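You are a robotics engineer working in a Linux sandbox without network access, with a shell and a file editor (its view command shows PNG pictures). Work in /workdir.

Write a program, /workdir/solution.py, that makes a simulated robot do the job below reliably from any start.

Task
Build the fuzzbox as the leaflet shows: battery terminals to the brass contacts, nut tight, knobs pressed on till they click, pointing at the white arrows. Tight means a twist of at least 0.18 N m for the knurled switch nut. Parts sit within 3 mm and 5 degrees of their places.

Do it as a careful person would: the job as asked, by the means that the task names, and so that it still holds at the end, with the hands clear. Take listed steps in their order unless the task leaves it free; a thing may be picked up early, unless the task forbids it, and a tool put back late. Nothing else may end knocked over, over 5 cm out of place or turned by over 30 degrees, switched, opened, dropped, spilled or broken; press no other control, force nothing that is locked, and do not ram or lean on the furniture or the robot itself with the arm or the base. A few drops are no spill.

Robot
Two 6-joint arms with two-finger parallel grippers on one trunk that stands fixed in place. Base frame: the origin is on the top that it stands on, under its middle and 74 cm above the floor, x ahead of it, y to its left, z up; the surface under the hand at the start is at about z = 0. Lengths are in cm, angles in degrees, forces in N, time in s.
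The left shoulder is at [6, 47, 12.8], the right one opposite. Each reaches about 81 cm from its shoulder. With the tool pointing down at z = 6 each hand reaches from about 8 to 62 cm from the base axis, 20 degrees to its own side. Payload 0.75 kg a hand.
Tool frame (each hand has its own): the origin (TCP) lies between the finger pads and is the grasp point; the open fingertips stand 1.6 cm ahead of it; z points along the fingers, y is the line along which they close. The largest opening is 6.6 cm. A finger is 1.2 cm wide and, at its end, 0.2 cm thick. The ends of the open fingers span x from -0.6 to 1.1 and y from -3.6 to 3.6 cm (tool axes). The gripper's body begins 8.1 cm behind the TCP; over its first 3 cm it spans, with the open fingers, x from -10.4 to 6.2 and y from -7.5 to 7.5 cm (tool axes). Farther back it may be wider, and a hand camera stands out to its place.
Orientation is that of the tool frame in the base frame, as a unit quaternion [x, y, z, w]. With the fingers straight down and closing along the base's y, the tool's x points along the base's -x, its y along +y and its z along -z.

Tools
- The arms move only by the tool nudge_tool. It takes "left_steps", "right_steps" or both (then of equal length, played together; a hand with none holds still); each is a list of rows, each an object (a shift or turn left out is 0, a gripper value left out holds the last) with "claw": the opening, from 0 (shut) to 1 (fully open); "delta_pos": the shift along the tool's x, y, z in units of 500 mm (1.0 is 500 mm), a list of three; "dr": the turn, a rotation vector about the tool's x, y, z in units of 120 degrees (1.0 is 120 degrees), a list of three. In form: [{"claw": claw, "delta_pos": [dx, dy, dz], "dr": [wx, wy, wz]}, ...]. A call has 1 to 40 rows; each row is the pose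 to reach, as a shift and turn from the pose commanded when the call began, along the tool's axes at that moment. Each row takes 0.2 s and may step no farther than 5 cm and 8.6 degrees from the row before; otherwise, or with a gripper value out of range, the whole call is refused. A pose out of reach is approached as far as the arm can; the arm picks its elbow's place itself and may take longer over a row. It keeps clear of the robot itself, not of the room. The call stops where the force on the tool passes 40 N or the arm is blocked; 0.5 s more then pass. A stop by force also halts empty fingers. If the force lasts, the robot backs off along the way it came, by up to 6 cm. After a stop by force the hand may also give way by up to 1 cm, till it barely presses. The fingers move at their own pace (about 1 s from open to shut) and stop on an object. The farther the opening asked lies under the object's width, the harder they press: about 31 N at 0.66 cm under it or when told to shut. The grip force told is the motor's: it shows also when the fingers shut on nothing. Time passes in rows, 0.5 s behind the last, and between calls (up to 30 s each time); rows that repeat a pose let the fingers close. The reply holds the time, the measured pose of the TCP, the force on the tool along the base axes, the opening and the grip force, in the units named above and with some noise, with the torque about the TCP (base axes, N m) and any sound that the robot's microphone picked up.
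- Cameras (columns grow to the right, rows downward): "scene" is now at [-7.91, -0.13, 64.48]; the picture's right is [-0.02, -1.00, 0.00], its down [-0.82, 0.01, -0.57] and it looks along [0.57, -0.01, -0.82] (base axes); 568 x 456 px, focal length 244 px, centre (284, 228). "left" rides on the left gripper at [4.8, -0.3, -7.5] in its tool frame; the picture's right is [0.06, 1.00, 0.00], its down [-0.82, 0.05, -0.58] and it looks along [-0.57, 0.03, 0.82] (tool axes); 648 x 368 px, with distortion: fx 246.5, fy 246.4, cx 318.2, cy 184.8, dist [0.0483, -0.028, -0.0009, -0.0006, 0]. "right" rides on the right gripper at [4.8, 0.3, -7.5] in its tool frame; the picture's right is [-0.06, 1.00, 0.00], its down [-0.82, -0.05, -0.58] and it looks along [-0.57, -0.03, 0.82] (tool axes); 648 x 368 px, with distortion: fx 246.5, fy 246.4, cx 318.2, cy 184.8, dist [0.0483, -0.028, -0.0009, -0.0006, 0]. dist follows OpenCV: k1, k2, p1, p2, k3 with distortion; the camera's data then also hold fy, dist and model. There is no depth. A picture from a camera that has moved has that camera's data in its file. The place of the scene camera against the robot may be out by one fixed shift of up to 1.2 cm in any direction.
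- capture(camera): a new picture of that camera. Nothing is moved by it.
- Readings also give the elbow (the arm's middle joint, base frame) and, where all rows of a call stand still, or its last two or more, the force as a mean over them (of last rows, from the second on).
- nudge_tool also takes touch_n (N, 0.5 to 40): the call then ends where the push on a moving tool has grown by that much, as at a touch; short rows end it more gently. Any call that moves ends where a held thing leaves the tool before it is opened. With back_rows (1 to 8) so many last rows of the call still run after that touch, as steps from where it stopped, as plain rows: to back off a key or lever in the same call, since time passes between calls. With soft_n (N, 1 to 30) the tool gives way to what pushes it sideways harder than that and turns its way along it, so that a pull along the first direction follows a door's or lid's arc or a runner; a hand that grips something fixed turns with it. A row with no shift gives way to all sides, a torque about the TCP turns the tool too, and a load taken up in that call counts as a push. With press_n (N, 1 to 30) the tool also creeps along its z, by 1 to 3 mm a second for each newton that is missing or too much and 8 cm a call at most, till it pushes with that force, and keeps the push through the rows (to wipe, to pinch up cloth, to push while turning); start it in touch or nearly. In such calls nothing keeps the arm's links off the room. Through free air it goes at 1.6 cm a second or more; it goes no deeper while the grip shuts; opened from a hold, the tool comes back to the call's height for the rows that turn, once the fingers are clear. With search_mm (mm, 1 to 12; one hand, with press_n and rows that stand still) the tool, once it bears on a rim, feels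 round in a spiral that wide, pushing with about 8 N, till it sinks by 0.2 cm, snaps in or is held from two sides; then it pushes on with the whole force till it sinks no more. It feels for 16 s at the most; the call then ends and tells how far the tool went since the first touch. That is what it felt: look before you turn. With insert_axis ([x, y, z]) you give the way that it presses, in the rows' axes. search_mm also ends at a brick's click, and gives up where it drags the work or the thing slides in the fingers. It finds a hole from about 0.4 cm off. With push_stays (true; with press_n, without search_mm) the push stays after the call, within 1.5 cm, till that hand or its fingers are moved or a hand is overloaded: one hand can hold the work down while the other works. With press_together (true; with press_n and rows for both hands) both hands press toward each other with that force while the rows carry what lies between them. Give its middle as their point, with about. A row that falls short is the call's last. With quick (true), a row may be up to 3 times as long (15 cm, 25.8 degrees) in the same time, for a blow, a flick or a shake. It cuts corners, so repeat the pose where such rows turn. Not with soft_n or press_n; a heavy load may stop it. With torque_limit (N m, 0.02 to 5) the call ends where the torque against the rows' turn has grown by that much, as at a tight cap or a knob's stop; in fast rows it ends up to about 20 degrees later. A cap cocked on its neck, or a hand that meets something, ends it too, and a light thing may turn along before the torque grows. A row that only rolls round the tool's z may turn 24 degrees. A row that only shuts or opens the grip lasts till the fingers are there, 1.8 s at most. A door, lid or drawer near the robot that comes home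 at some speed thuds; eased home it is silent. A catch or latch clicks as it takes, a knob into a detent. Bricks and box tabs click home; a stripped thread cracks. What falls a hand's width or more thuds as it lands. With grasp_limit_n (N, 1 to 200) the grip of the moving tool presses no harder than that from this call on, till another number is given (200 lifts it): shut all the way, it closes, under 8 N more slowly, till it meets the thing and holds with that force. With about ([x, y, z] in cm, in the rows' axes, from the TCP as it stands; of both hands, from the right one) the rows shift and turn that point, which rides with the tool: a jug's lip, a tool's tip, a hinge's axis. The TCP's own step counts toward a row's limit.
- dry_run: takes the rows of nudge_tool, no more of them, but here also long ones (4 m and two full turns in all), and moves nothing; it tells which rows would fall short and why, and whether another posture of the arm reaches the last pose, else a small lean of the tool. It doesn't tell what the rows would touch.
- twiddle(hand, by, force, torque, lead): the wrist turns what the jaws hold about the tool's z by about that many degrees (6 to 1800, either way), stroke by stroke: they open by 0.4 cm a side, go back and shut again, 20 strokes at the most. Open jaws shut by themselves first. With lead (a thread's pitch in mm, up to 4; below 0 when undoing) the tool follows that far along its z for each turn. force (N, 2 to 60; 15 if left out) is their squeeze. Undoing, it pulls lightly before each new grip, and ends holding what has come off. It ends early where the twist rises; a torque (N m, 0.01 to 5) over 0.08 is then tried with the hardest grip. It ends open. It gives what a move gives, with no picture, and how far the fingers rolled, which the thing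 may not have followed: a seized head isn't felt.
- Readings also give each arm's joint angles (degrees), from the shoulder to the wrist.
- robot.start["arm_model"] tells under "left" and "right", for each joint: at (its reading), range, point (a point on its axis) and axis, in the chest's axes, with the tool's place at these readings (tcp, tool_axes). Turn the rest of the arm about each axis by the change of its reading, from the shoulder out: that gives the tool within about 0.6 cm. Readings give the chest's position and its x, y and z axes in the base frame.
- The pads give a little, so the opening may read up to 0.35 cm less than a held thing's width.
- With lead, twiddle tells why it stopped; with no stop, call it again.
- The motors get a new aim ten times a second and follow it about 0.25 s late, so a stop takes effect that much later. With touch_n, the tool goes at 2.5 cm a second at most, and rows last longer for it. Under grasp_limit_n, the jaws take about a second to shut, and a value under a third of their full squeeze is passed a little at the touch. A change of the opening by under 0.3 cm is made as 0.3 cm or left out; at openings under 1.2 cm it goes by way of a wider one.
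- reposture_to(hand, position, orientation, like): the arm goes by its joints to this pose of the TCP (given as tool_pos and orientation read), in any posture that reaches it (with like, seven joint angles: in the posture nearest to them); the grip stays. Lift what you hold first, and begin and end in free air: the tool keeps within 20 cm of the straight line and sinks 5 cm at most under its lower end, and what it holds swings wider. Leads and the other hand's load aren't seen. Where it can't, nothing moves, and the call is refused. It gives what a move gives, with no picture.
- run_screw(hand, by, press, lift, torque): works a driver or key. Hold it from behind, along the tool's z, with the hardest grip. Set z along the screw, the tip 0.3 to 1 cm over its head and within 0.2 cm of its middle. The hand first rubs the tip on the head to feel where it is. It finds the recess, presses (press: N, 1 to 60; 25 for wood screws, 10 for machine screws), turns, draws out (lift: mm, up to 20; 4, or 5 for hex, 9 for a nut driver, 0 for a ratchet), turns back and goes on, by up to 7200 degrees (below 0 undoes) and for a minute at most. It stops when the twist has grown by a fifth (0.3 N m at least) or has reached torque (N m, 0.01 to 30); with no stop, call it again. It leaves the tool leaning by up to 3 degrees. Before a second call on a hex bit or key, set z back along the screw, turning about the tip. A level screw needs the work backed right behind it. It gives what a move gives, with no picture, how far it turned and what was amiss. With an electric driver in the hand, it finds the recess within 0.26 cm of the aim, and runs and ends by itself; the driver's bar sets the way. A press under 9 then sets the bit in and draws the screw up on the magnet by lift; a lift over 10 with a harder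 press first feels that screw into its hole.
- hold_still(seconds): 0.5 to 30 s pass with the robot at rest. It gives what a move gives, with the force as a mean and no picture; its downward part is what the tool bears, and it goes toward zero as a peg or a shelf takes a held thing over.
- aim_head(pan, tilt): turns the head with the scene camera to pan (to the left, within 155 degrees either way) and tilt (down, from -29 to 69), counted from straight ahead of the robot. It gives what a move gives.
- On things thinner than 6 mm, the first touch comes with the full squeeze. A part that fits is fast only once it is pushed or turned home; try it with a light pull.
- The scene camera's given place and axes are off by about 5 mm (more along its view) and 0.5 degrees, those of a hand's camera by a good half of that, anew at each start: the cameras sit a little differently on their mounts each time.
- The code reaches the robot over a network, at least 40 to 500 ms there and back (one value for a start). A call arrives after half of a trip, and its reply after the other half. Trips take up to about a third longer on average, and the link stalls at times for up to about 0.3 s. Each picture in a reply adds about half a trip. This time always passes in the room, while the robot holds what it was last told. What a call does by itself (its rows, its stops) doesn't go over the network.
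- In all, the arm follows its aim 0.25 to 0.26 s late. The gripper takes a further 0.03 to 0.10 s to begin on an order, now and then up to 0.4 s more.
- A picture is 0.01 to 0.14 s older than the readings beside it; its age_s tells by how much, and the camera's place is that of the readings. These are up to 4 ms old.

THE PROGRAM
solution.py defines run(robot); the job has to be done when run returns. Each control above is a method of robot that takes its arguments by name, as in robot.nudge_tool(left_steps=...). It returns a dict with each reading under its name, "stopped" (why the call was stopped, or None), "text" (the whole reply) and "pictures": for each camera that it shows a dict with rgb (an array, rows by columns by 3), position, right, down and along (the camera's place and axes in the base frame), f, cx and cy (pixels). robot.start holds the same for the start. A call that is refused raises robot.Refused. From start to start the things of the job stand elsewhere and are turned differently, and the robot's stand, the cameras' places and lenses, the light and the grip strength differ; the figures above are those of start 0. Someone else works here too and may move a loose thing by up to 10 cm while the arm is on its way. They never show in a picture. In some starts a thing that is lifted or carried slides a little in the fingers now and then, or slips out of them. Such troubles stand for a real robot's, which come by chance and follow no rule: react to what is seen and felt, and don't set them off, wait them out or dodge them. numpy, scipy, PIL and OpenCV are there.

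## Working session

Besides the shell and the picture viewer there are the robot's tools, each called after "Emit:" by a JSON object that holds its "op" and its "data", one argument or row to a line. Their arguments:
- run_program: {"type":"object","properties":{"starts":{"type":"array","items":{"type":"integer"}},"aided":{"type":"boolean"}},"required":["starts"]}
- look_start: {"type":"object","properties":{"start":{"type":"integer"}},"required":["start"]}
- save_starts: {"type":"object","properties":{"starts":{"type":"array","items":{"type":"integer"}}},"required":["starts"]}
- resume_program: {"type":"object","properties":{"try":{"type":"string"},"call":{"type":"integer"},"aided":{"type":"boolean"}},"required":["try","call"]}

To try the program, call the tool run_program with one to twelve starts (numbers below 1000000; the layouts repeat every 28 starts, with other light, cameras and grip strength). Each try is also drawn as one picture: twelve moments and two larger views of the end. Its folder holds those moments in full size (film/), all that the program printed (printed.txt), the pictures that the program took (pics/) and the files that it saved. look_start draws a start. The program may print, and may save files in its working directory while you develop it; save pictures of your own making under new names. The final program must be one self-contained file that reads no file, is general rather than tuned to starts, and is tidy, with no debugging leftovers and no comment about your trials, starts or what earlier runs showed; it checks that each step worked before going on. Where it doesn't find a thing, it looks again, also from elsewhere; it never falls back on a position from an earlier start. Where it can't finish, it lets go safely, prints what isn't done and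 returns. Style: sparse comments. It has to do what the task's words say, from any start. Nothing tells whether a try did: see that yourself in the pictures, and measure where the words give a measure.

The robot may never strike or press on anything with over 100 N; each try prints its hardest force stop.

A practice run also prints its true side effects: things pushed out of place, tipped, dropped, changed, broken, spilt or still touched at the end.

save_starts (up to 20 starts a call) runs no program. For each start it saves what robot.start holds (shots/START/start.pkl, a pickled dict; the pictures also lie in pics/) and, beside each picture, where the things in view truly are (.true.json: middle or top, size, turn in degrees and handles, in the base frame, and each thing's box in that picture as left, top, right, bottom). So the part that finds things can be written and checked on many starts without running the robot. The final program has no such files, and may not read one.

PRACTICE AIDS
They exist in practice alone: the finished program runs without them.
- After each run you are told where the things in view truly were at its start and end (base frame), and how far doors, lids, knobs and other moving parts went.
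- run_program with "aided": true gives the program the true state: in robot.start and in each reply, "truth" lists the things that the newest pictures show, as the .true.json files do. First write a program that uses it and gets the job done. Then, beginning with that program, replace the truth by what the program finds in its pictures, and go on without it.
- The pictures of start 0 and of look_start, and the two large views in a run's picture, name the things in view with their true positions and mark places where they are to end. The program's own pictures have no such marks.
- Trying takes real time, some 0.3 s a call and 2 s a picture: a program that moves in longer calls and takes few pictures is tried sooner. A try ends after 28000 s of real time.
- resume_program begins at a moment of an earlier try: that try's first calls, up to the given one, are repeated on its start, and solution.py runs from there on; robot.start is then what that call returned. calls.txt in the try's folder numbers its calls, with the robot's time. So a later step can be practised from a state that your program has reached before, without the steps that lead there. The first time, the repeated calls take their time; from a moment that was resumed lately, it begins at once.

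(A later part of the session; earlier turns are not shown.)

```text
  File "solution.py", line 1563, in call
    r=getattr(s._r,name)(**k); s.log.append(dict(name=name,args=k,reply=s._pack(r),n=s.n)); s.last=r; return r
Refused: row 1 steps farther than a row can; nothing moved

cpu 23.833322312

start 6: the program ran to its end; ended at 199 s after 154 calls; force stops 0; side effects: pedal cover is still touched; pedal nut is still touched; picture: runs/023_start6/film.png
truly, at the start (base frame, cm): yellow pedal battery middle [34.9, 27.3, 2.0], turned 15.0 degrees; fuzz circuit board middle [26.5, -17.0, 3.6], turned -90.0 degrees; orange pedal cover middle [27.5, 24.5, 2.8], turned -94.0 degrees; knurled switch nut middle [40.4, 12.9, 1.7], turned 79.0 degrees; black pedal knob middle [37.5, -2.0, 2.0], turned -65.0 degrees; black pedal knob middle [42.2, -7.8, 2.0], turned -28.0 degrees; black pedal knob middle [40.3, -15.6, 2.0], turned 36.0 degrees; pedal base middle [27.5, 4.0, 4.1], turned -90.0 degrees; pedal parts board middle [34.0, 4.0, 1.1], turned -90.0 degrees; fuzzbox leaflet middle [60.5, -0.4, 13.3], turned -90.0 degrees; teal t-shirt middle [59.2, -34.8, 4.4], its own corners (two of the hem, then the upper outer ends) [[49.8, -35.6, 0.3], [60.2, -32.9, 0.2], [51.1, -47.6, 1.2], [52.3, -28.8, 0.1]], the middle of its top edge [70.2, -38.0, 0.5], 12% lying open
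truly, at the end (base frame, cm): fuzz circuit board middle [27.5, 6.0, 5.0], turned -90.0 degrees; orange pedal cover middle [27.6, 4.1, 3.4], turned -90.0 degrees; knurled switch nut middle [27.6, -1.5, 6.5], turned 95.0 degrees; black pedal knob middle [37.5, -2.0, 2.0], turned -65.0 degrees; black pedal knob middle [40.3, -15.6, 2.0], turned 36.0 degrees; pedal base middle [27.6, 4.1, 4.1], turned -90.0 degrees; pedal parts board middle [34.0, 4.0, 1.1], turned -90.0 degrees; fuzzbox leaflet middle [60.5, -0.4, 13.3], turned -90.0 degrees
.3 -0.2 -0. ] f [-0.3 -0.9  2.3] w 0.0   
[142] t=184.1 Ls [26.21 12.04  7.47] y-98 err [-0.19 -0.03  0.12] [-0.4 -0.   0. ] f [1.4 0.4 0.8] w 0.0   
[143] t=185.1 Ls [26.21 12.04  7.47] y-98 err [-0.01  0.   -0.13] [0.1 0.2 0.4] f [-2.9  3.2  1.8] w 0.0   
[144] t=186.3 Lt [26.21 12.04  6.37] y-98 err [ 0.04 -0.22  0.53] [-0.9 -0.   0. ] f [ 0.3 -1.2  6.5] w 0.0   
[145] t=187.5 Lt [26.21 12.04  6.02] y-98 err [ 0.2  -0.29  0.87] [-1.4 -0.2  0.2] f [-0.6  1.6 11.3] w 0.0   
[146] t=191.5 R  [27.43 -1.45  9.29] y65 err [-0.23  0.    0.18] [-0.   0.3  0.3] f [-1.3 -4.2 -0.3] w 3.98   
  [147] right cover ok  n=125/125 sh=1.00 su=1.4 [-0.08  0.12 -0.1  -0.04 -0.11  0.08]
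[148] t=192.7 Rs [27.55 -1.36  7.69] y65 err [0.02 0.16 0.26] [0.1 0.  0.1] f [0.8 2.5 3.1] w 3.98   
[149] t=193.7 Rs [27.55 -1.36  7.69] y65 err [-0.05  0.01 -0.03] [-0.1  0.2  0.2] f [2.2 3.  1.7] w 3.98   
[150] R grip 4.0 -> 3.98 f [-2.1 -3.6 -2.6]  
[151] R roll -150 -> 149 tw 0.01 w 3.98 z 7.68 f [2.4 4.4 1.4]  
  [152] right cover ok  n=113/116 sh=0.97 su=1.5 [-0.04  0.01  0.04 -0.02  0.36 -0.27]
[153] R grip 0.0 -> 2.53 f [-1.3 -5.2 -0.6]  
Traceback (most recent call last):
  File "solution.py", line 1626, in run
    j.build()
    ~~~~~~~^^
  File "solution.py", line 1533, in build
    self.attempt(self.tighten)
    ~~~~~~~~~~~~^^^^^^^^^^^^^^
  File "solution.py", line 1517, in attempt
    return step(*parts)
  File "solution.py", line 1432, in tighten
    self.run_down(arm, axis)
    ~~~~~~~~~~~~~^^^^^^^^^^^
  File "solution.py", line 1406, in run_down
    stopped = arm.roll(STROKE, 20 if far_to_go else 10, sink=.8, torque_limit=.14)
  File "solution.py", line 1593, in g
    r=f(self,*a,**k); print(fmt(self,a,k,r)); return r
  File "solution.py", line 872, in roll
    return self.command([np.array([0, 0, sink, 0, 0, turn]) for turn in turns], **options)
           ~~~~~~~~~~~~^^^^^^^^^^^^^^^^^^^^^^^^^^^^^^^^^^^^^^^^^^^^^^^^^^^^^^^^^^^^^^^^^^^
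  File "solution.py", line 891, in command
    reply = self.robot.nudge_tool(**{self.side + "_steps": rows}, **options)
  File "solution.py", line 1563, in call
    r=getattr(s._r,name)(**k); s.log.append(dict(name=name,args=k,reply=s._pack(r),n=s.n)); s.last=r; return r
Refused: row 1 steps farther than a row can; nothing moved

cpu 17.849186966999998

start 7: the program ran to its end; ended at 315 s after 233 calls; force stops 0; side effects: pedal cover is still touched; pedal nut is still touched; picture: runs/023_start7/film.png
truly, at the start (base frame, cm): yellow pedal battery middle [34.8, 22.0, 2.0], turned 152.0 degrees; fuzz circuit board middle [26.5, -17.0, 3.6], turned -90.0 degrees; orange pedal cover middle [37.3, 30.9, 2.8], turned 165.0 degrees; knurled switch nut middle [37.2, 13.6, 1.7], turned -78.0 degrees; black pedal knob middle [43.2, -5.3, 2.0], turned 102.0 degrees; black pedal knob middle [42.7, -12.2, 2.0], turned 61.0 degrees; black pedal knob middle [35.1, -16.5, 2.0], turned 116.0 degrees; pedal base middle [27.5, 4.0, 4.1], turned -90.0 degrees; pedal parts board middle [34.0, 4.0, 1.1], turned -90.0 degrees; fuzzbox leaflet middle [59.8, 5.5, 13.3], turned -90.0 degrees; teal t-shirt middle [59.2, -34.8, 4.4], its own corners (two of the hem, then the upper outer ends) [[49.8, -35.6, 0.3], [60.2, -32.9, 0.2], [51.1, -47.6, 1.2], [52.3, -28.8, 0.1]], the middle of its top edge [70.2, -38.0, 0.5], 12% lying open
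truly, at the end (base frame, cm): fuzz circuit board middle [26.8, 6.9, 5.0], turned -89.0 degrees; orange pedal cover middle [26.8, 5.0, 3.4], turned -89.0 degrees; knurled switch nut middle [26.8, -0.7, 6.3], turned -85.0 degrees; black pedal knob middle [43.2, -5.3, 2.0], turned 102.0 degrees; black pedal knob middle [35.1, -16.5, 2.0], turned 116.0 degrees; pedal base middle [26.8, 4.9, 4.1], turned -89.0 degrees; pedal parts board middle [34.0, 4.0, 1.1], turned -90.0 degrees; fuzzbox leaflet middle [59.8, 5.5, 13.3], turned -90.0 degrees
4 -0.3  0.2] f [0.  0.  3.1] w 0.0   
[221] t=297.9 Ls [25.25 12.52  7.48] y-97 err [-0.07 -0.07  0.19] [-0.3  0.  -0.1] f [ 1.3 -0.1  1.8] w 0.0   
[222] t=299.2 Lt [25.25 12.52  6.38] y-97 err [ 0.29 -0.11  0.37] [-0.7 -0.2  0.5] f [ 0.  -0.5  6.9] w 0.0   
[223] t=300.5 Lt [25.25 12.52  6.03] y-97 err [ 0.31 -0.3   0.72] [-1.2 -0.2  0.8] f [-1.1  0.7  9.7] w 0.0   
[224] t=301.8 Lt [25.25 12.52  5.68] y-97 err [ 0.34 -0.39  1.04] [-1.4 -0.8  0.6] f [-0.1  0.  12. ] w 0.0   
[225] t=305.9 R  [26.73 -0.93  9.31] y66 err [-0.13 -0.13  0.09] [-0.3  0.4  0.1] f [-0.8 -3.   0. ] w 3.99   
  [226] right cover ok  n=161/163 sh=0.99 su=2.2 [-0.17 -0.07 -0.04 -0.03 -0.3  -0.14]
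[227] t=307.5 Rs [26.7  -0.76  7.72] y66 err [0.11 0.05 0.32] [0.1 0.2 0.2] f [0.9 1.6 2.9] w 3.99   
[228] t=308.7 Rs [26.7  -0.76  7.72] y66 err [-0.01  0.03 -0.02] [-0.1 -0.1  0.2] f [1.1 1.7 2.6] w 3.99   
[229] R grip 4.0 -> 3.99 f [-0.6 -2.  -0.7]  
[230] R roll -150 -> 149 tw -0.03 w 3.99 z 7.75 f [ 0.3 -2.8 -1.5]  
  [231] right cover ok  n=113/119 sh=0.95 su=2.2 [ 0.14 -0.01  0.02 -0.24  0.16 -0.04]
[232] R grip 0.0 -> 2.55 f [ 1.   0.  -0.4]  
Traceback (most recent call last):
  File "solution.py", line 1626, in run
    j.build()
    ~~~~~~~^^
  File "solution.py", line 1533, in build
    self.attempt(self.tighten)
    ~~~~~~~~~~~~^^^^^^^^^^^^^^
  File "solution.py", line 1517, in attempt
    return step(*parts)
  File "solution.py", line 1432, in tighten
    self.run_down(arm, axis)
    ~~~~~~~~~~~~~^^^^^^^^^^^
  File "solution.py", line 1406, in run_down
    stopped = arm.roll(STROKE, 20 if far_to_go else 10, sink=.8, torque_limit=.14)
  File "solution.py", line 1593, in g
    r=f(self,*a,**k); print(fmt(self,a,k,r)); return r
  File "solution.py", line 872, in roll
    return self.command([np.array([0, 0, sink, 0, 0, turn]) for turn in turns], **options)
           ~~~~~~~~~~~~^^^^^^^^^^^^^^^^^^^^^^^^^^^^^^^^^^^^^^^^^^^^^^^^^^^^^^^^^^^^^^^^^^^
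  File "solution.py", line 891, in command
    reply = self.robot.nudge_tool(**{self.side + "_steps": rows}, **options)
  File "solution.py", line 1563, in call
    r=getattr(s._r,name)(**k); s.log.append(dict(name=name,args=k,reply=s._pack(r),n=s.n)); s.last=r; return r
Refused: row 1 steps farther than a row can; nothing moved

cpu 24.308380675

start 8: the program ran to its end; ended at 322 s after 201 calls; force stops 0; side effects: pedal cover is still touched; pedal nut is still touched; picture: runs/023_start8/film.png
truly, at the start (base frame, cm): yellow pedal battery middle [37.7, 28.4, 2.0], turned 34.0 degrees; fuzz circuit board middle [26.5, -17.0, 3.6], turned -90.0 degrees; orange pedal cover middle [27.3, 18.5, 2.8], turned 172.0 degrees; knurled switch nut middle [42.1, 11.7, 1.7], turned 25.0 degrees; black pedal knob middle [40.1, -3.9, 2.0], turned -25.0 degrees; black pedal knob middle [37.5, -7.8, 2.0], turned -105.0 degrees; black pedal knob middle [41.5, -13.9, 2.0], turned -71.0 degrees; pedal base middle [27.5, 4.0, 4.1], turned -90.0 degrees; pedal parts board middle [34.0, 4.0, 1.1], turned -90.0 degrees; fuzzbox leaflet middle [59.0, 1.8, 13.3], turned -90.0 degrees
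truly, at the end (base frame, cm): fuzz circuit board middle [27.6, 5.9, 5.0], turned -90.0 degrees; orange pedal cover middle [27.6, 4.0, 3.4], turned -90.0 degrees; knurled switch nut middle [27.5, -1.6, 6.3], turned 53.0 degrees; black pedal knob middle [37.5, -7.8, 2.0], turned -105.0 degrees; black pedal knob middle [41.5, -13.9, 2.0], turned -71.0 degrees; pedal base middle [27.5, 4.1, 4.1], turned -90.0 degrees; pedal parts board middle [34.0, 4.0, 1.1], turned -90.0 degrees; fuzzbox leaflet middle [59.0, 1.8, 13.3], turned -90.0 degrees
 [-0.2  0.  -0.1] f [0.2 0.  1.2] w 0.0   
[189] t=303.2 Lt [26.13 11.82  6.33] y-99 err [ 0.14 -0.03  0.51] [-0.5 -0.3  0.2] f [ 1.1 -1.4  6.3] w 0.0   
[190] t=304.7 Lt [26.13 11.82  5.98] y-99 err [ 0.25 -0.16  0.83] [-1.  -0.4  0.5] f [ 0.1  0.3 11.3] w 0.0   
[191] t=308.8 R  [27.09 -1.68  9.25] y65 err [-0.23 -0.2  -0.04] [0.1 0.  0. ] f [-1.8 -2.7 -0.8] w 4.05   
  [192] right cover ok  n=130/132 sh=0.98 su=1.3 [-0.08  0.13 -0.07 -0.01 -0.12 -0.04]
[193] t=310.8 Rs [27.21 -1.6   7.65] y65 err [-0.12 -0.18 -0.05] [-0.3  0.1 -0. ] f [0.7 2.3 2.2] w 4.05   
[194] t=312.1 Rs [27.21 -1.6   7.65] y65 err [0.15 0.15 0.21] [ 0.4 -0.1  0. ] f [-3.4 -7.4 -1.1] w 4.05   
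[195] t=313.3 Rs [27.21 -1.6   7.65] y65 err [-0.14  0.02 -0.08] [-0.1  0.   0.1] f [2.5 3.  2.8] w 4.05   
[196] R grip 4.0 -> 4.05 f [-2.  -3.7 -1.7]  
[197] R roll -150 -> 149 tw -0.05 w 4.05 z 7.65 f [1.9 2.  0.5]  
  [198] right cover ok  n=97/100 sh=0.97 su=0.8 [-0.06 -0.01 -0.02 -0.09  0.07 -0.04]
[199] t=319.3 Rs [27.21 -1.6   7.5 ] y-145 err [-0.06 -0.01 -0.02] [-0.1  0.1  0.1] f [0.1 2.  1.9] w 4.05   
[200] R grip 0.0 -> 2.52 f [-1.1 -2.3  0.3]  
Traceback (most recent call last):
  File "solution.py", line 1626, in run
    j.build()
    ~~~~~~~^^
  File "solution.py", line 1533, in build
    self.attempt(self.tighten)
    ~~~~~~~~~~~~^^^^^^^^^^^^^^
  File "solution.py", line 1517, in attempt
    return step(*parts)
  File "solution.py", line 1432, in tighten
    self.run_down(arm, axis)
    ~~~~~~~~~~~~~^^^^^^^^^^^
  File "solution.py", line 1406, in run_down
    stopped = arm.roll(STROKE, 20 if far_to_go else 10, sink=.8, torque_limit=.14)
  File "solution.py", line 1593, in g
    r=f(self,*a,**k); print(fmt(self,a,k,r)); return r
  File "solution.py", line 872, in roll
    return self.command([np.array([0, 0, sink, 0, 0, turn]) for turn in turns], **options)
           ~~~~~~~~~~~~^^^^^^^^^^^^^^^^^^^^^^^^^^^^^^^^^^^^^^^^^^^^^^^^^^^^^^^^^^^^^^^^^^^
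  File "solution.py", line 891, in command
    reply = self.robot.nudge_tool(**{self.side + "_steps": rows}, **options)
  File "solution.py", line 1563, in call
    r=getattr(s._r,name)(**k); s.log.append(dict(name=name,args=k,reply=s._pack(r),n=s.n)); s.last=r; return r
Refused: row 1 steps farther than a row can; nothing moved

cpu 20.977794564

start 9: the program ran to its end; ended at 95 s after 46 calls; force stops 0; side effects: none; picture: runs/023_start9/film.png
truly, at the start (base frame, cm): yellow pedal battery middle [39.3, 27.8, 2.0], turned -36.0 degrees; fuzz circuit board middle [26.5, -17.0, 3.6], turned -90.0 degrees; orange pedal cover middle [27.5, 24.5, 2.8], turned -94.0 degrees; knurled switch nut middle [37.4, 21.8, 1.7], turned 117.0 degrees; black pedal knob middle [37.5, -2.0, 2.0], turned -65.0 degrees; black pedal knob middle [34.8, -6.1, 2.0], turned -87.0 degrees; black pedal knob middle [37.9, -11.7, 2.0], turned 77.0 degrees; pedal base middle [27.5, 4.0, 4.1], turned -90.0 degrees; pedal parts board middle [34.0, 4.0, 1.1], turned -90.0 degrees; fuzzbox leaflet middle [59.7, 2.8, 13.3], turned -88.0 degrees; teal t-shirt middle [59.2, -34.8, 4.4], its own corners (two of the hem, then the upper outer ends) [[49.8, -35.6, 0.3], [60.2, -32.9, 0.2], [51.1, -47.6, 1.2], [52.3, -28.8, 0.1]], the middle of its top edge [70.2, -38.0, 0.5], 12% lying open
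truly, at the end (base frame, cm): yellow pedal battery middle [39.3, 27.8, 2.0], turned -36.0 degrees; fuzz circuit board middle [26.5, -17.0, 3.6], turned -90.0 degrees; orange pedal cover middle [27.5, 24.5, 2.8], turned -94.0 degrees; knurled switch nut middle [37.4, 21.8, 1.7], turned 117.0 degrees; black pedal knob middle [37.5, -2.0, 2.0], turned -65.0 degrees; black pedal knob middle [34.8, -6.1, 2.0], turned -87.0 degrees; black pedal knob middle [37.9, -11.7, 2.0], turned 77.0 degrees; teal t-shirt middle [59.2, -34.8, 4.4], its own corners (two of the hem, then the upper outer ends) [[49.8, -35.6, 0.3], [60.2, -32.9, 0.2], [51.1, -47.6, 1.2], [52.3, -28.8, 0.1]], the middle of its top edge [70.2, -38.0, 0.5], 12% lying open; pedal base middle [27.5, 4.0, 4.1], turned -90.0 degrees; pedal parts board middle [34.0, 4.0, 1.1], turned -90.0 degrees
 [ 0.2 -0.1  0.1] f [ 1.9 -1.5 -2.8] w 6.6   
CHECKPOINT a call 25 base [27.03  3.53  1.33] -90.4
[26] t=55.5 L  [40.41 26.68  9.85] y-15 err [ 0.04 -0.18  0.2 ] [-0.3 -0.4 -0. ] f [-4.5  2.5  0.3] w 6.6   
  [27] left battery BAD n=37/65 sh=0.57 su=1.7 [-0.04 -0.03 -0.28  0.07 -0.21 -0.08]
  [27] left battery BAD n=37/65 sh=0.57 su=1.7 [-0.04 -0.03 -0.28  0.07 -0.21 -0.08]
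trouble: the battery is not where it was
[28] t=62.3 L  [27. 35. 20.] y-30 err [ 0.    0.07 -0.14] [ 0.3  0.2 -0.2] f [ 3.9 -2.4  2.3] w 6.6   
[30] t=65.3 L  [40.37 26.69  9.85] y-15 err [ 0.2  -0.15  0.15] [-0.4 -0.4 -0.1] f [-4.5  3.3 -0.7] w 6.6   
  [31] left battery ok  n=38/55 sh=0.69 su=1.1 [-0.02 -0.01 -0.17  0.04 -0.19 -0.13]
[32] t=70.0 L  [40.4  26.47  5.87] y-36 err [-0.01  0.1  -0.15] [0.4 0.1 0.1] f [ 4.7 -2.4 -0.5] w 3.9   
  [33] left battery BAD n=56/114 sh=0.49 su=2.6 [-0.2   0.06 -0.17 -0.05 -0.13 -0.08]
trouble: the battery has moved
[34] t=72.9 L  [27. 35. 20.] y-30 err [ 0.14  0.02 -0.02] [ 0.2 -0.   0.1] f [ 1.9 -0.4 -2.4] w 3.9   
[35] t=75.4 L  [41.48 26.12  9.83] y-15 err [ 0.01 -0.12  0.01] [-0.1 -0.   0.1] f [-4.8  2.1 -0.2] w 3.9   
[36] L grip 6.6 -> 6.6 f [ 0.2 -1.2  0.6]  
  [37] left battery ok  n=38/39 sh=0.97 su=0.2 [-0.   -0.    0.03 -0.    0.05  0.01]
[38] t=81.2 L  [40.31 26.51  5.9 ] y-36 err [-0.05  0.02  0.  ] [ 0.1 -0.1 -0.3] f [ 4.7 -2.6 -1.6] w 3.9   
  [39] left battery BAD n=61/114 sh=0.54 su=4.1 [-0.3   0.02 -0.26 -0.01 -0.23 -0.03]
trouble: the battery has moved
[40] t=84.2 L  [27. 35. 20.] y-30 err [0.01 0.08 0.1 ] [-0.1 -0.2 -0. ] f [ 1.6 -0.4 -3. ] w 3.9   
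[41] t=86.7 L  [41.38 26.16  9.86] y-15 err [0.03 0.03 0.11] [ 0.1 -0.1 -0.2] f [-4.2  3.5 -0.9] w 3.9   
[42] L grip 6.6 -> 6.6 f [-0.9 -0.7 -0.3]  
  [43] left battery ok  n=57/60 sh=0.95 su=2.5 [-0.   -0.    0.32 -0.25  0.03 -0.01]
[44] t=92.4 L  [40.17 26.55  5.96] y-36 err [-0.05  0.01  0.02] [-0.3  0.2  0. ] f [ 5.1 -3.7 -1.2] w 3.9   
  [45] left battery BAD n=61/115 sh=0.53 su=1.4 [-0.04 -0.11 -0.01  0.06 -0.11  0.15]
trouble: the battery has moved
[46] t=95.3 L  [27. 35. 20.] y-30 err [ 0.03  0.03 -0.16] [0.3 0.1 0.1] f [ 0.6 -0.6 -2.6] w 3.9   
Traceback (most recent call last):
  File "solution.py", line 1626, in run
    j.build()
    ~~~~~~~^^
  File "solution.py", line 1530, in build
    self.attempt(self.mount, part)
    ~~~~~~~~~~~~^^^^^^^^^^^^^^^^^^
  File "solution.py", line 1521, in attempt
    raise Trouble("gave up")
<run_path>.Trouble: gave up

cpu 15.460371128

start 10: the program ran to its end; ended at 107 s after 55 calls; force stops 0; side effects: none; picture: runs/023_start10/film.png
truly, at the start (base frame, cm): yellow pedal battery middle [42.1, 14.5, 2.0], turned -114.0 degrees; fuzz circuit board middle [26.5, -17.0, 3.6], turned -90.0 degrees; orange pedal cover middle [22.2, 19.1, 2.8], turned -5.0 degrees; knurled switch nut middle [35.3, 11.8, 1.7], turned -167.0 degrees; black pedal knob middle [39.3, -3.3, 2.0], turned 112.0 degrees; black pedal knob middle [43.2, -5.3, 2.0], turned 175.0 degrees; black pedal knob middle [42.3, -15.9, 2.0], turned 78.0 degrees; pedal base middle [27.5, 4.0, 4.1], turned -90.0 degrees; pedal parts board middle [34.0, 4.0, 1.1], turned -90.0 degrees; fuzzbox leaflet middle [59.6, 0.8, 13.3], turned -93.0 degrees; teal t-shirt middle [59.2, -34.8, 4.4], its own corners (two of the hem, then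 the upper outer ends) [[49.8, -35.6, 0.3], [60.2, -32.9, 0.2], [51.1, -47.6, 1.2], [52.3, -28.8, 0.1]], the middle of its top edge [70.2, -38.0, 0.5], 12% lying open
truly, at the end (base frame, cm): yellow pedal battery middle [42.0, 14.3, 2.0], turned -114.0 degrees; fuzz circuit board middle [26.5, -17.0, 3.6], turned -90.0 degrees; orange pedal cover middle [22.2, 19.1, 2.8], turned -5.0 degrees; knurled switch nut middle [35.3, 11.8, 1.7], turned -167.0 degrees; black pedal knob middle [39.3, -3.3, 2.0], turned 112.0 degrees; black pedal knob middle [43.2, -5.3, 2.0], turned 175.0 degrees; black pedal knob middle [42.3, -15.9, 2.0], turned 78.0 degrees; teal t-shirt middle [59.2, -34.8, 4.4], its own corners (two of the hem, then the upper outer ends) [[49.8, -35.6, 0.3], [60.2, -32.9, 0.2], [51.1, -47.6, 1.2], [52.3, -28.8, 0.1]], the middle of its top edge [70.2, -38.0, 0.5], 12% lying open; pedal base middle [27.5, 4.0, 4.1], turned -90.0 degrees; pedal parts board middle [34.0, 4.0, 1.1], turned -90.0 degrees
 n=77/119 sh=0.65 su=2.4 [-1.21  0.08  0.07 -0.46 -0.12  2.15]
  [35] left battery BAD n=77/119 sh=0.65 su=2.4 [-1.21  0.08  0.07 -0.46 -0.12  2.15]
trouble: the battery is not where it was
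[36] t=79.5 L  [27. 35. 20.] y-30 err [ 0.09  0.1  -0.18] [-0.1  0.  -0.2] f [ 3.8 -2.   1.3] w 6.59   
[38] t=82.7 L  [41.26 13.97  9.9 ] y-21 err [-0.06  0.11  0.09] [ 0.1 -0.1  0.1] f [-4.8  4.4 -0.8] w 6.59   
  [39] left battery ok  n=74/112 sh=0.66 su=2.4 [-1.2  -0.03  0.1  -0.49 -0.15  1.35]
[40] t=89.7 L  [41.1  13.14  5.85] y-114 err [ 0.09 -0.03  0.02] [0.1 0.1 0. ] f [-5.1  6.4 -0.9] w 3.89   
  [41] left battery ok  n=57/90 sh=0.63 su=1.3 [-0.01 -0.04  0.15 -0.12  0.09 -0.33]
[42] t=90.8 Ls [41.16 13.13  4.41] y-115 err [ 0.    0.   -0.05] [-0.1 -0.1  0. ] f [-0.9  1.7  1.9] w 3.89   
[43] t=91.8 Ls [41.16 13.13  3.31] y-115 err [0.02 0.01 0.06] [-0.   0.1 -0.1] f [0.9 0.  1.2] w 3.89   
  [44] left battery ok  n=57/97 sh=0.59 su=1.3 [-0.02 -0.02 -0.08 -0.05 -0.26  0.01]
[45] L grip 0.0 -> 2.55 f [-2.4  3.3  0.1]  
[46] t=94.8 L  [41.2  13.2   5.44] y-115 err [ 0.07  0.08 -0.32] [0.2 0.3 0.1] f [-0.6  0.8 -4. ] w 2.55   
  [47] left battery BAD n=32/59 sh=0.54 su=3.6 [-0.45 -0.    0.37 -0.16  8.58 -0.29]
  [47] left battery BAD n=19/69 sh=0.28 su=0.8 [ 0.05  0.01 -0.13  0.25 -6.28 -0.47]
trouble: the battery sits badly in the hand
[48] t=96.4 L  [41.09 13.02  4.94] y-115 err [ 0.   -0.17  0.13] [-0.1 -0.  -0. ] f [0.1 0.  0.8] w 2.55   
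[49] t=97.6 Lt [41.09 13.02  4.14] y-115 err [-0.02 -0.12  0.  ] [-0.1 -0.  -0.1] f [ 0.2 -2.2  2.3] w 2.55   
[50] t=98.8 Lt [41.09 13.02  3.79] y-115 err [-0.06 -0.02 -0.05] [-0.2 -0.  -0.1] f [ 0.  -1.6  2. ] w 2.55   
[51] t=99.9 Lt [41.09 13.02  3.44] y-115 err [-0.06 -0.01  0.23] [-0.2 -0.  -0.1] f [ 0.  -0.5  6.1] w 2.55   
[52] t=101.1 Lt [41.09 13.02  3.09] y-115 err [-0.02 -0.06  0.44] [-0.4 -0.2  0.1] f [-1.5 -0.1  7.1] w 2.55   
[53] L grip 3.9 -> 3.85 f [ 1.1 -1.1 -0.2]  
[54] t=103.5 L  [41.05 13.    6.19] y-115 err [ 0.02  0.03 -0.12] [ 0.2  0.2 -0.1] f [-0.6  0.1 -3.1] w 3.85   
[55] t=106.7 L  [27. 35. 20.] y-30 err [-0.   -0.02 -0.02] [-0.   0.1  0.1] f [ 3.4 -2.8  1.3] w 3.85   
Traceback (most recent call last):
  File "solution.py", line 1626, in run
    j.build()
    ~~~~~~~^^
  File "solution.py", line 1530, in build
    self.attempt(self.mount, part)
    ~~~~~~~~~~~~^^^^^^^^^^^^^^^^^^
  File "solution.py", line 1521, in attempt
    raise Trouble("gave up")
<run_path>.Trouble: gave up

cpu 22.925686521

start 11: the program ran to its end; ended at 130 s after 91 calls; force stops 0; side effects: pedal circuit is still touched; picture: runs/023_start11/film.png
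truly, at the start (base frame, cm): yellow pedal battery middle [43.2, 16.8, 2.0], turned -64.0 degrees; fuzz circuit board middle [26.5, -17.0, 3.6], turned -90.0 degrees; orange pedal cover middle [35.5, 29.5, 2.8], turned -29.0 degrees; knurled switch nut middle [38.5, 10.0, 1.7], turned -90.0 degrees; black pedal knob middle [43.3, -2.5, 2.0], turned -74.0 degrees; black pedal knob middle [42.5, -8.1, 2.0], turned -168.0 degrees; black pedal knob middle [37.5, -13.6, 2.0], turned -50.0 degrees; pedal base middle [27.5, 4.0, 4.1], turned -90.0 degrees; pedal parts board middle [34.0, 4.0, 1.1], turned -90.0 degrees; fuzzbox leaflet middle [58.5, 4.0, 13.3], turned -90.0 degrees; teal t-shirt middle [59.2, -34.8, 4.4], its own corners (two of the hem, then the upper outer ends) [[49.8, -35.6, 0.3], [60.2, -32.9, 0.2], [51.1, -47.6, 1.2], [52.3, -28.8, 0.1]], the middle of its top edge [70.2, -38.0, 0.5], 12% lying open
truly, at the end (base frame, cm): yellow pedal battery middle [27.5, 6.5, 2.9], turned -90.0 degrees; fuzz circuit board middle [26.8, -16.6, 3.6], turned -93.0 degrees; orange pedal cover middle [35.5, 29.5, 2.8], turned -29.0 degrees; knurled switch nut middle [38.5, 10.0, 1.7], turned -90.0 degrees; black pedal knob middle [43.3, -2.5, 2.0], turned -74.0 degrees; black pedal knob middle [42.5, -8.1, 2.0], turned -168.0 degrees; black pedal knob middle [37.5, -13.6, 2.0], turned -50.0 degrees; pedal base middle [27.5, 4.0, 4.1], turned -90.0 degrees; pedal parts board middle [34.0, 4.0, 1.1], turned -90.0 degrees; fuzzbox leaflet middle [58.5, 4.0, 13.3], turned -90.0 degrees; teal t-shirt middle [59.2, -34.8, 4.4], its own corners (two of the hem, then the upper outer ends) [[49.8, -35.6, 0.3], [60.2, -32.9, 0.2], [51.1, -47.6, 1.2], [52.3, -28.8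, 0.1]], the middle of its top edge [70.2, -38.0, 0.5], 12% lying open
  0.6  0.4] f [-3.7 -7.7  0.3] w 3.02 off [ 0.17  0.06  1.43 -0.62 -0.6   0.41] stopped in row 3 (right hand): the held thing left the tool; the commanded pose is now the measured one 
trouble: stopped in row 3 (right hand): the held thing left the tool; the commanded pose is now the measured one
[90] R RESYNC [ 26.55 -16.25   6.01]
[90] t=128.4 R  [ 26.4  -16.84   5.01] y91 err [0.16 0.6  0.99] [ 1.6 -0.6  0.1] f [-2.1 -2.8 -1.4] w 3.02   
[91] t=129.6 Rt [ 26.4  -16.84   4.21] y91 err [0.22 0.26 0.21] [ 0.1 -0.1 -0. ] f [0.2 0.2 3.9] w 1.43  stopped in row 3 (right hand): the held thing left the tool; the commanded pose is now the measured one 
Traceback (most recent call last):
  File "solution.py", line 1517, in attempt
    return step(*parts)
  File "solution.py", line 1363, in mount
    self.present(part)
    ~~~~~~~~~~~~^^^^^^
  File "solution.py", line 1360, in present
    self.insert(part)
    ~~~~~~~~~~~^^^^^^
  File "solution.py", line 1316, in insert
    arm.move(self.hand_for(part, part.entry + 1), sinking=True)
    ~~~~~~~~^^^^^^^^^^^^^^^^^^^^^^^^^^^^^^^^^^^^^^^^^^^^^^^^^^^
  File "solution.py", line 1582, in _mv
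    try: return _move(self,*stops,**k)
                ~~~~~^^^^^^^^^^^^^^^^^
  File "solution.py", line 827, in move
    raise Trouble(stopped)
<run_path>.Trouble: stopped in row 3 (right hand): the held thing left the tool; the commanded pose is now the measured one

During handling of the above exception, another exception occurred:

Traceback (most recent call last):
  File "solution.py", line 1626, in run
    j.build()
    ~~~~~~~^^
  File "solution.py", line 1530, in build
    self.attempt(self.mount, part)
    ~~~~~~~~~~~~^^^^^^^^^^^^^^^^^^
  File "solution.py", line 1520, in attempt
    self.clear_hands()
    ~~~~~~~~~~~~~~~~^^
  File "solution.py", line 1505, in clear_hands
    self.put_back(part)
    ~~~~~~~~~~~~~^^^^^^
  File "solution.py", line 1493, in put_back
    arm.press(raised(there, 1), 7, give=1.6)
    ~~~~~~~~~^^^^^^^^^^^^^^^^^^^^^^^^^^^^^^^
  File "solution.py", line 850, in press
    self.move(raised(T, -depth), touching=True, rest=2)
    ~~~~~~~~~^^^^^^^^^^^^^^^^^^^^^^^^^^^^^^^^^^^^^^^^^^
  File "solution.py", line 1582, in _mv
    try: return _move(self,*stops,**k)
                ~~~~~^^^^^^^^^^^^^^^^^
  File "solution.py", line 827, in move
    raise Trouble(stopped)
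<run_path>.Trouble: stopped in row 3 (right hand): the held thing left the tool; the commanded pose is now the measured one

cpu 14.818595506

start 12: the program ran to its end; ended at 749 s after 431 calls; force stops 0; side effects: none; picture: runs/023_start12/film.png
truly, at the start (base frame, cm): yellow pedal battery middle [41.5, 17.3, 2.0], turned 110.0 degrees; fuzz circuit board middle [26.5, -17.0, 3.6], turned -90.0 degrees; orange pedal cover middle [24.7, 19.1, 2.8], turned -169.0 degrees; knurled switch nut middle [38.5, 10.0, 1.7], turned -90.0 degrees; black pedal knob middle [40.9, -3.4, 2.0], turned 127.0 degrees; black pedal knob middle [38.8, -10.1, 2.0], turned 175.0 degrees; black pedal knob middle [40.3, -15.8, 2.0], turned -123.0 degrees; pedal base middle [27.5, 4.0, 4.1], turned -90.0 degrees; pedal parts board middle [34.0, 4.0, 1.1], turned -90.0 degrees; fuzzbox leaflet middle [59.3, 6.5, 13.3], turned -88.0 degrees
truly, at the end (base frame, cm): fuzz circuit board middle [27.5, 6.3, 5.0], turned -90.0 degrees; orange pedal cover middle [25.0, 19.6, 2.8], turned -169.0 degrees; knurled switch nut middle [38.5, 9.9, 1.7], turned -90.0 degrees; black pedal knob middle [40.9, -3.5, 2.0], turned 127.0 degrees; black pedal knob middle [38.8, -10.2, 2.0], turned 175.0 degrees; black pedal knob middle [40.3, -15.9, 2.0], turned -123.0 degrees; pedal base middle [27.5, 4.3, 4.1], turned -89.0 degrees; teal t-shirt middle [59.2, -34.8, 4.4], its own corners (two of the hem, then the upper outer ends) [[49.8, -35.6, 0.3], [60.2, -32.9, 0.2], [51.1, -47.6, 1.2], [52.3, -28.8, 0.1]], the middle of its top edge [70.2, -38.0, 0.5], 12% lying open; pedal parts board middle [34.0, 3.9, 1.1], turned -90.0 degrees; fuzzbox leaflet middle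 [59.3, 6.5, 13.3], turned -88.0 degrees
-90 err [-0.07  0.05  0.73] [-0.1 -0.2 -0.1] f [-0.8  0.1 16.1] w 5.75 off [ 0.08  0.06  2.12  0.22 -0.11 -0.14]  
LOWER cover False aside [ 0.12 -0.12] off [ 0.08  0.06  2.12  0.22 -0.11 -0.14]
[418] t=721.4 L  [27.29  3.79  8.1 ] y-90 err [-0.07  0.13  0.15] [ 0.1  0.2 -0.1] f [ 0.3 -0.8 -3.6] w 5.75 off [-0.06 -0.02  3.15  0.03  0.04 -0.2 ]  
  [419] left cover ok  n=147/199 sh=0.74 su=0.1 [-0.   -0.    0.01 -0.06  0.01 -0.04]
  hold cover pad at [ 0.07 -0.03 -0.11] up [ 0.01  0.06 -1.  ]
  [419] left base BAD n=0/0 sh=0.00 su=0.0 [0. 0. 0. 0. 0. 0.]
  [419] left circuit board BAD n=0/0 sh=0.00 su=0.0 [0. 0. 0. 0. 0. 0.]
[420] t=723.8 Ls [27.12  3.97  7.65] y-90 err [-0.    0.02  0.19] [-0.   0.1  0.1] f [-0.2 -1.7  0.8] w 5.75 off [-0.14 -0.12  2.74 -0.09 -0.03  0.12]  
[421] t=725.5 Lt [27.12  3.97  7.  ] y-90 err [-0.1   0.01  0.21] [-0.1 -0.2  0.2] f [-0.7  0.9  9.7] w 5.75 off [-0.13 -0.21  2.11  0.17 -0.09  0.17]  
[422] t=727.3 Lt [27.12  3.97  6.49] y-90 err [-0.08 -0.08  0.72] [-0.3 -0.1 -0.2] f [-2.   1.1 13.7] w 5.75 off [-0.02 -0.19  2.11  0.1  -0.33 -0.16]  
LOWER cover False aside [-0.12  0.12] off [-0.02 -0.19  2.11  0.1  -0.33 -0.16]
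[423] t=728.7 L  [27.04  3.9   8.1 ] y-90 err [-0.06  0.05  0.01] [-0.  0.  0.] f [ 0.6  0.1 -4.9] w 5.75 off [-0.07 -0.25  3.01  0.07 -0.34 -0.13]  
trouble: the cover doesn't go in
[424] t=733.6 L  [27.86 20.03  6.01] y-168 err [0.03 0.08 0.16] [ 0.  -0.1 -0. ] f [0.9 0.1 0.7] w 5.75   
[425] t=735.2 Lt [27.86 20.03  5.21] y-168 err [0.01 0.01 0.05] [ 0. -0.  0.] f [ 0.1 -1.1  1.2] w 5.75   
[426] t=736.9 Lt [27.86 20.03  4.86] y-168 err [-0.02  0.01 -0.04] [-0.1  0.1  0.1] f [ 0.2 -1.5  1.6] w 5.75   
[427] t=738.6 Lt [27.86 20.03  4.51] y-168 err [0.02 0.03 0.  ] [-0.1  0.1 -0. ] f [ 0.6 -1.4  3.9] w 5.75   
[428] t=740.3 Lt [27.86 20.03  4.16] y-168 err [-0.    0.01  0.3 ] [-0.2 -0.1 -0. ] f [-1.4  1.4 13.8] w 5.75   
[429] L grip 6.6 -> 6.6 f [ 0.  -0.5 -2. ]  
[430] t=743.6 L  [27.85 20.02  7.37] y-168 err [ 0.05 -0.16  0.16] [-0.1 -0.1 -0.1] f [ 0.3 -0.2 -3.5] w 6.6   
[431] t=748.5 L  [27. 35. 20.] y-30 err [-0.01 -0.1   0.03] [ 0.1 -0.2 -0.4] f [ 0.7 -1.2 -2.9] w 6.6   
Traceback (most recent call last):
  File "solution.py", line 1626, in run
    j.build()
    ~~~~~~~^^
  File "solution.py", line 1530, in build
    self.attempt(self.mount, part)
    ~~~~~~~~~~~~^^^^^^^^^^^^^^^^^^
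  File "solution.py", line 1521, in attempt
    raise Trouble("gave up")
<run_path>.Trouble: gave up

cpu 36.871525699

start 13: the program ran to its end; ended at 198 s after 128 calls; force stops 0; side effects: none; picture: runs/023_start13/film.png
truly, at the start (base frame, cm): yellow pedal battery middle [38.4, 16.8, 2.0], turned 163.0 degrees; fuzz circuit board middle [21.5, -17.0, 3.6], turned -90.0 degrees; orange pedal cover middle [29.2, 26.7, 2.8], turned 175.0 degrees; knurled switch nut middle [29.6, 10.5, 1.7], turned 130.0 degrees; black pedal knob middle [35.8, -3.0, 2.0], turned 121.0 degrees; black pedal knob middle [32.5, -7.8, 2.0], turned -105.0 degrees; black pedal knob middle [37.6, -11.2, 2.0], turned 7.0 degrees; pedal base middle [22.5, 4.0, 4.1], turned -90.0 degrees; pedal parts board middle [29.0, 4.0, 1.1], turned -90.0 degrees; fuzzbox leaflet middle [53.8, 3.3, 13.3], turned -90.0 degrees
truly, at the end (base frame, cm): fuzz circuit board middle [22.4, 6.0, 5.0], turned -90.0 degrees; orange pedal cover middle [29.5, 26.6, 2.8], turned 174.0 degrees; knurled switch nut middle [29.6, 10.5, 1.7], turned 130.0 degrees; black pedal knob middle [35.8, -3.0, 2.0], turned 121.0 degrees; black pedal knob middle [32.5, -7.8, 2.0], turned -105.0 degrees; black pedal knob middle [37.6, -11.2, 2.0], turned 7.0 degrees; pedal parts board middle [29.0, 4.0, 1.1], turned -90.0 degrees; pedal base middle [22.5, 4.0, 4.1], turned -90.0 degrees; fuzzbox leaflet middle [53.8, 3.3, 13.3], turned -90.0 degrees; teal t-shirt middle [54.2, -34.8, 4.4], its own corners (two of the hem, then the upper outer ends) [[44.8, -35.5, 0.3], [55.2, -32.9, 0.2], [46.1, -47.6, 1.2], [47.3, -28.8, 0.1]], the middle of its top edge [65.2, -38.0, 0.5], 12%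 lying open
   
  [124] left cover ok  n=157/209 sh=0.75 su=1.9 [ 0.03 -0.08  0.01 -1.61  0.14  0.02]
[125] L grip 0.0 -> 5.74 f [ 0.7 -1.6 -0.2]  
[126] t=196.8 L  [32.22 26.39  6.65] y176 err [-0.02  0.02 -0.05] [ 0.1 -0.1 -0. ] f [ 0.5 -0.6 -3.7] w 5.83   
  [127] left cover BAD n=105/216 sh=0.49 su=8.5 [ 0.36 -0.27 -0.81  1.29 -6.34 -2.84]
  [127] left cover BAD n=117/232 sh=0.50 su=4.9 [ 1.28 -0.06 -1.46  1.16 -7.23 -3.13]
trouble: the cover sits badly in the hand
[128] t=198.4 L  [32.11 26.41  6.21] y176 err [ 0.1  -0.03  0.52] [ 0.3 -0.3  0.1] f [ 0.6 -1.1 -1.5] w 0.0  stopped in row 1 (left hand): the held thing left the tool; the commanded pose is now the measured one 
Traceback (most recent call last):
  File "solution.py", line 1517, in attempt
    return step(*parts)
  File "solution.py", line 1363, in mount
    self.present(part)
    ~~~~~~~~~~~~^^^^^^
  File "solution.py", line 1358, in present
    self.pick(part)
    ~~~~~~~~~^^^^^^
  File "solution.py", line 1251, in pick
    self.check_hold(part)
    ~~~~~~~~~~~~~~~^^^^^^
  File "solution.py", line 1593, in g
    r=f(self,*a,**k); print(fmt(self,a,k,r)); return r
  File "solution.py", line 1269, in check_hold
    raise Trouble(f"the {part.name} sits badly in the hand")
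<run_path>.Trouble: the cover sits badly in the hand

During handling of the above exception, another exception occurred:

Traceback (most recent call last):
  File "solution.py", line 1626, in run
    j.build()
    ~~~~~~~^^
  File "solution.py", line 1530, in build
    self.attempt(self.mount, part)
    ~~~~~~~~~~~~^^^^^^^^^^^^^^^^^^
  File "solution.py", line 1520, in attempt
    self.clear_hands()
    ~~~~~~~~~~~~~~~~^^
  File "solution.py", line 1505, in clear_hands
    self.put_back(part)
    ~~~~~~~~~~~~~^^^^^^
  File "solution.py", line 1492, in put_back
    self.travel(arm, raised(there, 1.5))
    ~~~~~~~~~~~^^^^^^^^^^^^^^^^^^^^^^^^^
  File "solution.py", line 1116, in travel
    arm.move(*[T for T, end in zip(self.safe_levels(arm, *ends), ends) if T[2, 3] > end[2, 3] + .3], goal, **options)
    ~~~~~~~~^^^^^^^^^^^^^^^^^^^^^^^^^^^^^^^^^^^^^^^^^^^^^^^^^^^^^^^^^^^^^^^^^^^^^^^^^^^^^^^^^^^^^^^^^^^^^^^^^^^^^^^^^
  File "solution.py", line 1582, in _mv
    try: return _move(self,*stops,**k)
                ~~~~~^^^^^^^^^^^^^^^^^
  File "solution.py", line 827, in move
    raise Trouble(stopped)
<run_path>.Trouble: stopped in row 1 (left hand): the held thing left the tool; the commanded pose is now the measured one

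cpu 17.998235272

start 16: the program ran to its end; ended at 111 s after 57 calls; force stops 0; side effects: none; picture: runs/023_start16/film.png
truly, at the start (base frame, cm): yellow pedal battery middle [39.7, 28.5, 2.0], turned -114.0 degrees; fuzz circuit board middle [26.5, -17.0, 3.6], turned -90.0 degrees; orange pedal cover middle [18.7, 14.0, 2.5], turned 88.0 degrees; knurled switch nut middle [42.7, 17.2, 1.7], turned 163.0 degrees; black pedal knob middle [37.5, -2.0, 2.0], turned -65.0 degrees; black pedal knob middle [37.5, -7.8, 2.0], turned -105.0 degrees; black pedal knob middle [39.9, -13.2, 2.0], turned 26.0 degrees; pedal base middle [27.5, 4.0, 4.1], turned -90.0 degrees; pedal parts board middle [34.0, 4.0, 1.1], turned -90.0 degrees; fuzzbox leaflet middle [59.4, 1.2, 13.3], turned -90.0 degrees
truly, at the end (base frame, cm): yellow pedal battery middle [31.3, 27.8, 2.0], turned -111.0 degrees; fuzz circuit board middle [26.5, -17.0, 3.6], turned -90.0 degrees; orange pedal cover middle [18.7, 14.0, 2.5], turned 88.0 degrees; knurled switch nut middle [42.7, 17.2, 1.7], turned 163.0 degrees; black pedal knob middle [37.5, -2.0, 2.0], turned -65.0 degrees; black pedal knob middle [37.5, -7.8, 2.0], turned -105.0 degrees; black pedal knob middle [39.9, -13.2, 2.0], turned 26.0 degrees; teal t-shirt middle [59.2, -34.7, 4.4], its own corners (two of the hem, then the upper outer ends) [[49.8, -35.5, 0.3], [60.2, -32.9, 0.2], [51.1, -47.6, 1.2], [52.3, -28.8, 0.1]], the middle of its top edge [70.2, -37.9, 0.5], 12% lying open; pedal base middle [27.5, 4.0, 4.1], turned -90.0 degrees; pedal parts board middle [34.0, 4.0, 1.1], turned -90.0 degrees
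battery BAD n=33/59 sh=0.56 su=3.4 [ 1.1   0.33 -0.08 -0.   -0.1  11.32]
  [37] left battery BAD n=33/59 sh=0.56 su=3.4 [ 1.1   0.33 -0.08 -0.   -0.1  11.32]
trouble: the battery is not where it was
[38] t=83.1 L  [27. 35. 20.] y-30 err [ 0.11  0.11 -0.23] [ 0.2  0.1 -0.2] f [-0.1  0.4 -4. ] w 6.61   
[40] t=85.8 L  [32.45 26.88  9.85] y-19 err [ 0.07 -0.06  0.04] [-0.4 -0.3  0.1] f [-3.3  3.4  0.4] w 6.61   
  [41] left battery ok  n=76/111 sh=0.68 su=2.3 [-0.95  0.05  0.04 -0.53 -0.14  3.84]
[42] t=92.0 L  [31.33 26.74  5.85] y67 err [ 0.07 -0.15  0.17] [-0.2 -0.4  0.1] f [0.1 0.5 2.5] w 3.89   
  [43] left battery ok  n=78/119 sh=0.66 su=2.6 [ 0.05 -0.19  0.09 -0.24 -0.91  0.06]
[44] t=93.5 Ls [31.39 26.67  4.42] y67 err [ 0.05 -0.16  0.19] [-0.2 -0.1  0.2] f [ 1.1 -0.5  2.7] w 3.89   
[45] t=94.7 Ls [31.39 26.67  3.32] y67 err [ 0.11 -0.05  0.17] [-0.3 -0.2  0.1] f [ 0.1 -0.8  2.9] w 3.89   
  [46] left battery ok  n=70/124 sh=0.56 su=3.7 [ 0.1  -0.01 -0.1   0.2  -1.25 -0.31]
[47] L grip 0.0 -> 2.55 f [-1.9  0.9 -0.7]  
[48] t=98.2 L  [31.46 26.6   5.56] y67 err [ 0.07 -0.02 -0.06] [0.1 0.2 0.1] f [ 0.6  0.1 -4.4] w 2.55   
  [49] left battery BAD n=40/89 sh=0.45 su=2.9 [ 0.27  0.03 -0.34 -0.77 -4.76  0.66]
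  [49] left battery BAD n=34/79 sh=0.43 su=1.8 [ 0.39  0.06 -0.51 -0.56 -6.55  0.63]
trouble: the battery sits badly in the hand
[50] t=99.8 L  [31.39 26.65  5.08] y67 err [ 0.08 -0.05  0.2 ] [-0.2 -0.1  0.4] f [ 3.8 -2.9  0.6] w 2.55   
[51] t=101.2 Lt [31.39 26.65  4.28] y67 err [-0.04  0.02 -0.12] [ 0.3 -0.  -0.5] f [ 0.3 -0.5  1.8] w 2.55   
[52] t=102.5 Lt [31.39 26.65  3.93] y67 err [-0.01 -0.03 -0.14] [ 0.1  0.1 -0.1] f [ 0.9 -1.5  2.2] w 2.55   
[53] t=103.8 Lt [31.39 26.65  3.58] y67 err [ 0.02 -0.04 -0.03] [-0.   0.   0.1] f [ 0.7 -1.9  6.4] w 2.55   
[54] t=105.2 Lt [31.39 26.65  3.23] y67 err [ 0.03 -0.05  0.31] [-0.1 -0.   0.1] f [-1.5  0.7 19.3] w 2.55   
[55] L grip 3.9 -> 3.95 f [-0.4  1.2 -1.6]  
[56] t=107.8 L  [31.26 26.67  6.34] y67 err [-0.03 -0.04 -0.03] [0.  0.3 0.2] f [-0.7 -0.5 -3.7] w 3.95   
[57] t=111.4 L  [27. 35. 20.] y-30 err [-0.05  0.03 -0.25] [ 0.1 -0.  -0.3] f [ 0.4 -0.3 -3.5] w 3.95   
Traceback (most recent call last):
  File "solution.py", line 1626, in run
    j.build()
    ~~~~~~~^^
  File "solution.py", line 1530, in build
    self.attempt(self.mount, part)
    ~~~~~~~~~~~~^^^^^^^^^^^^^^^^^^
  File "solution.py", line 1521, in attempt
    raise Trouble("gave up")
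<run_path>.Trouble: gave up

cpu 16.765340466
```

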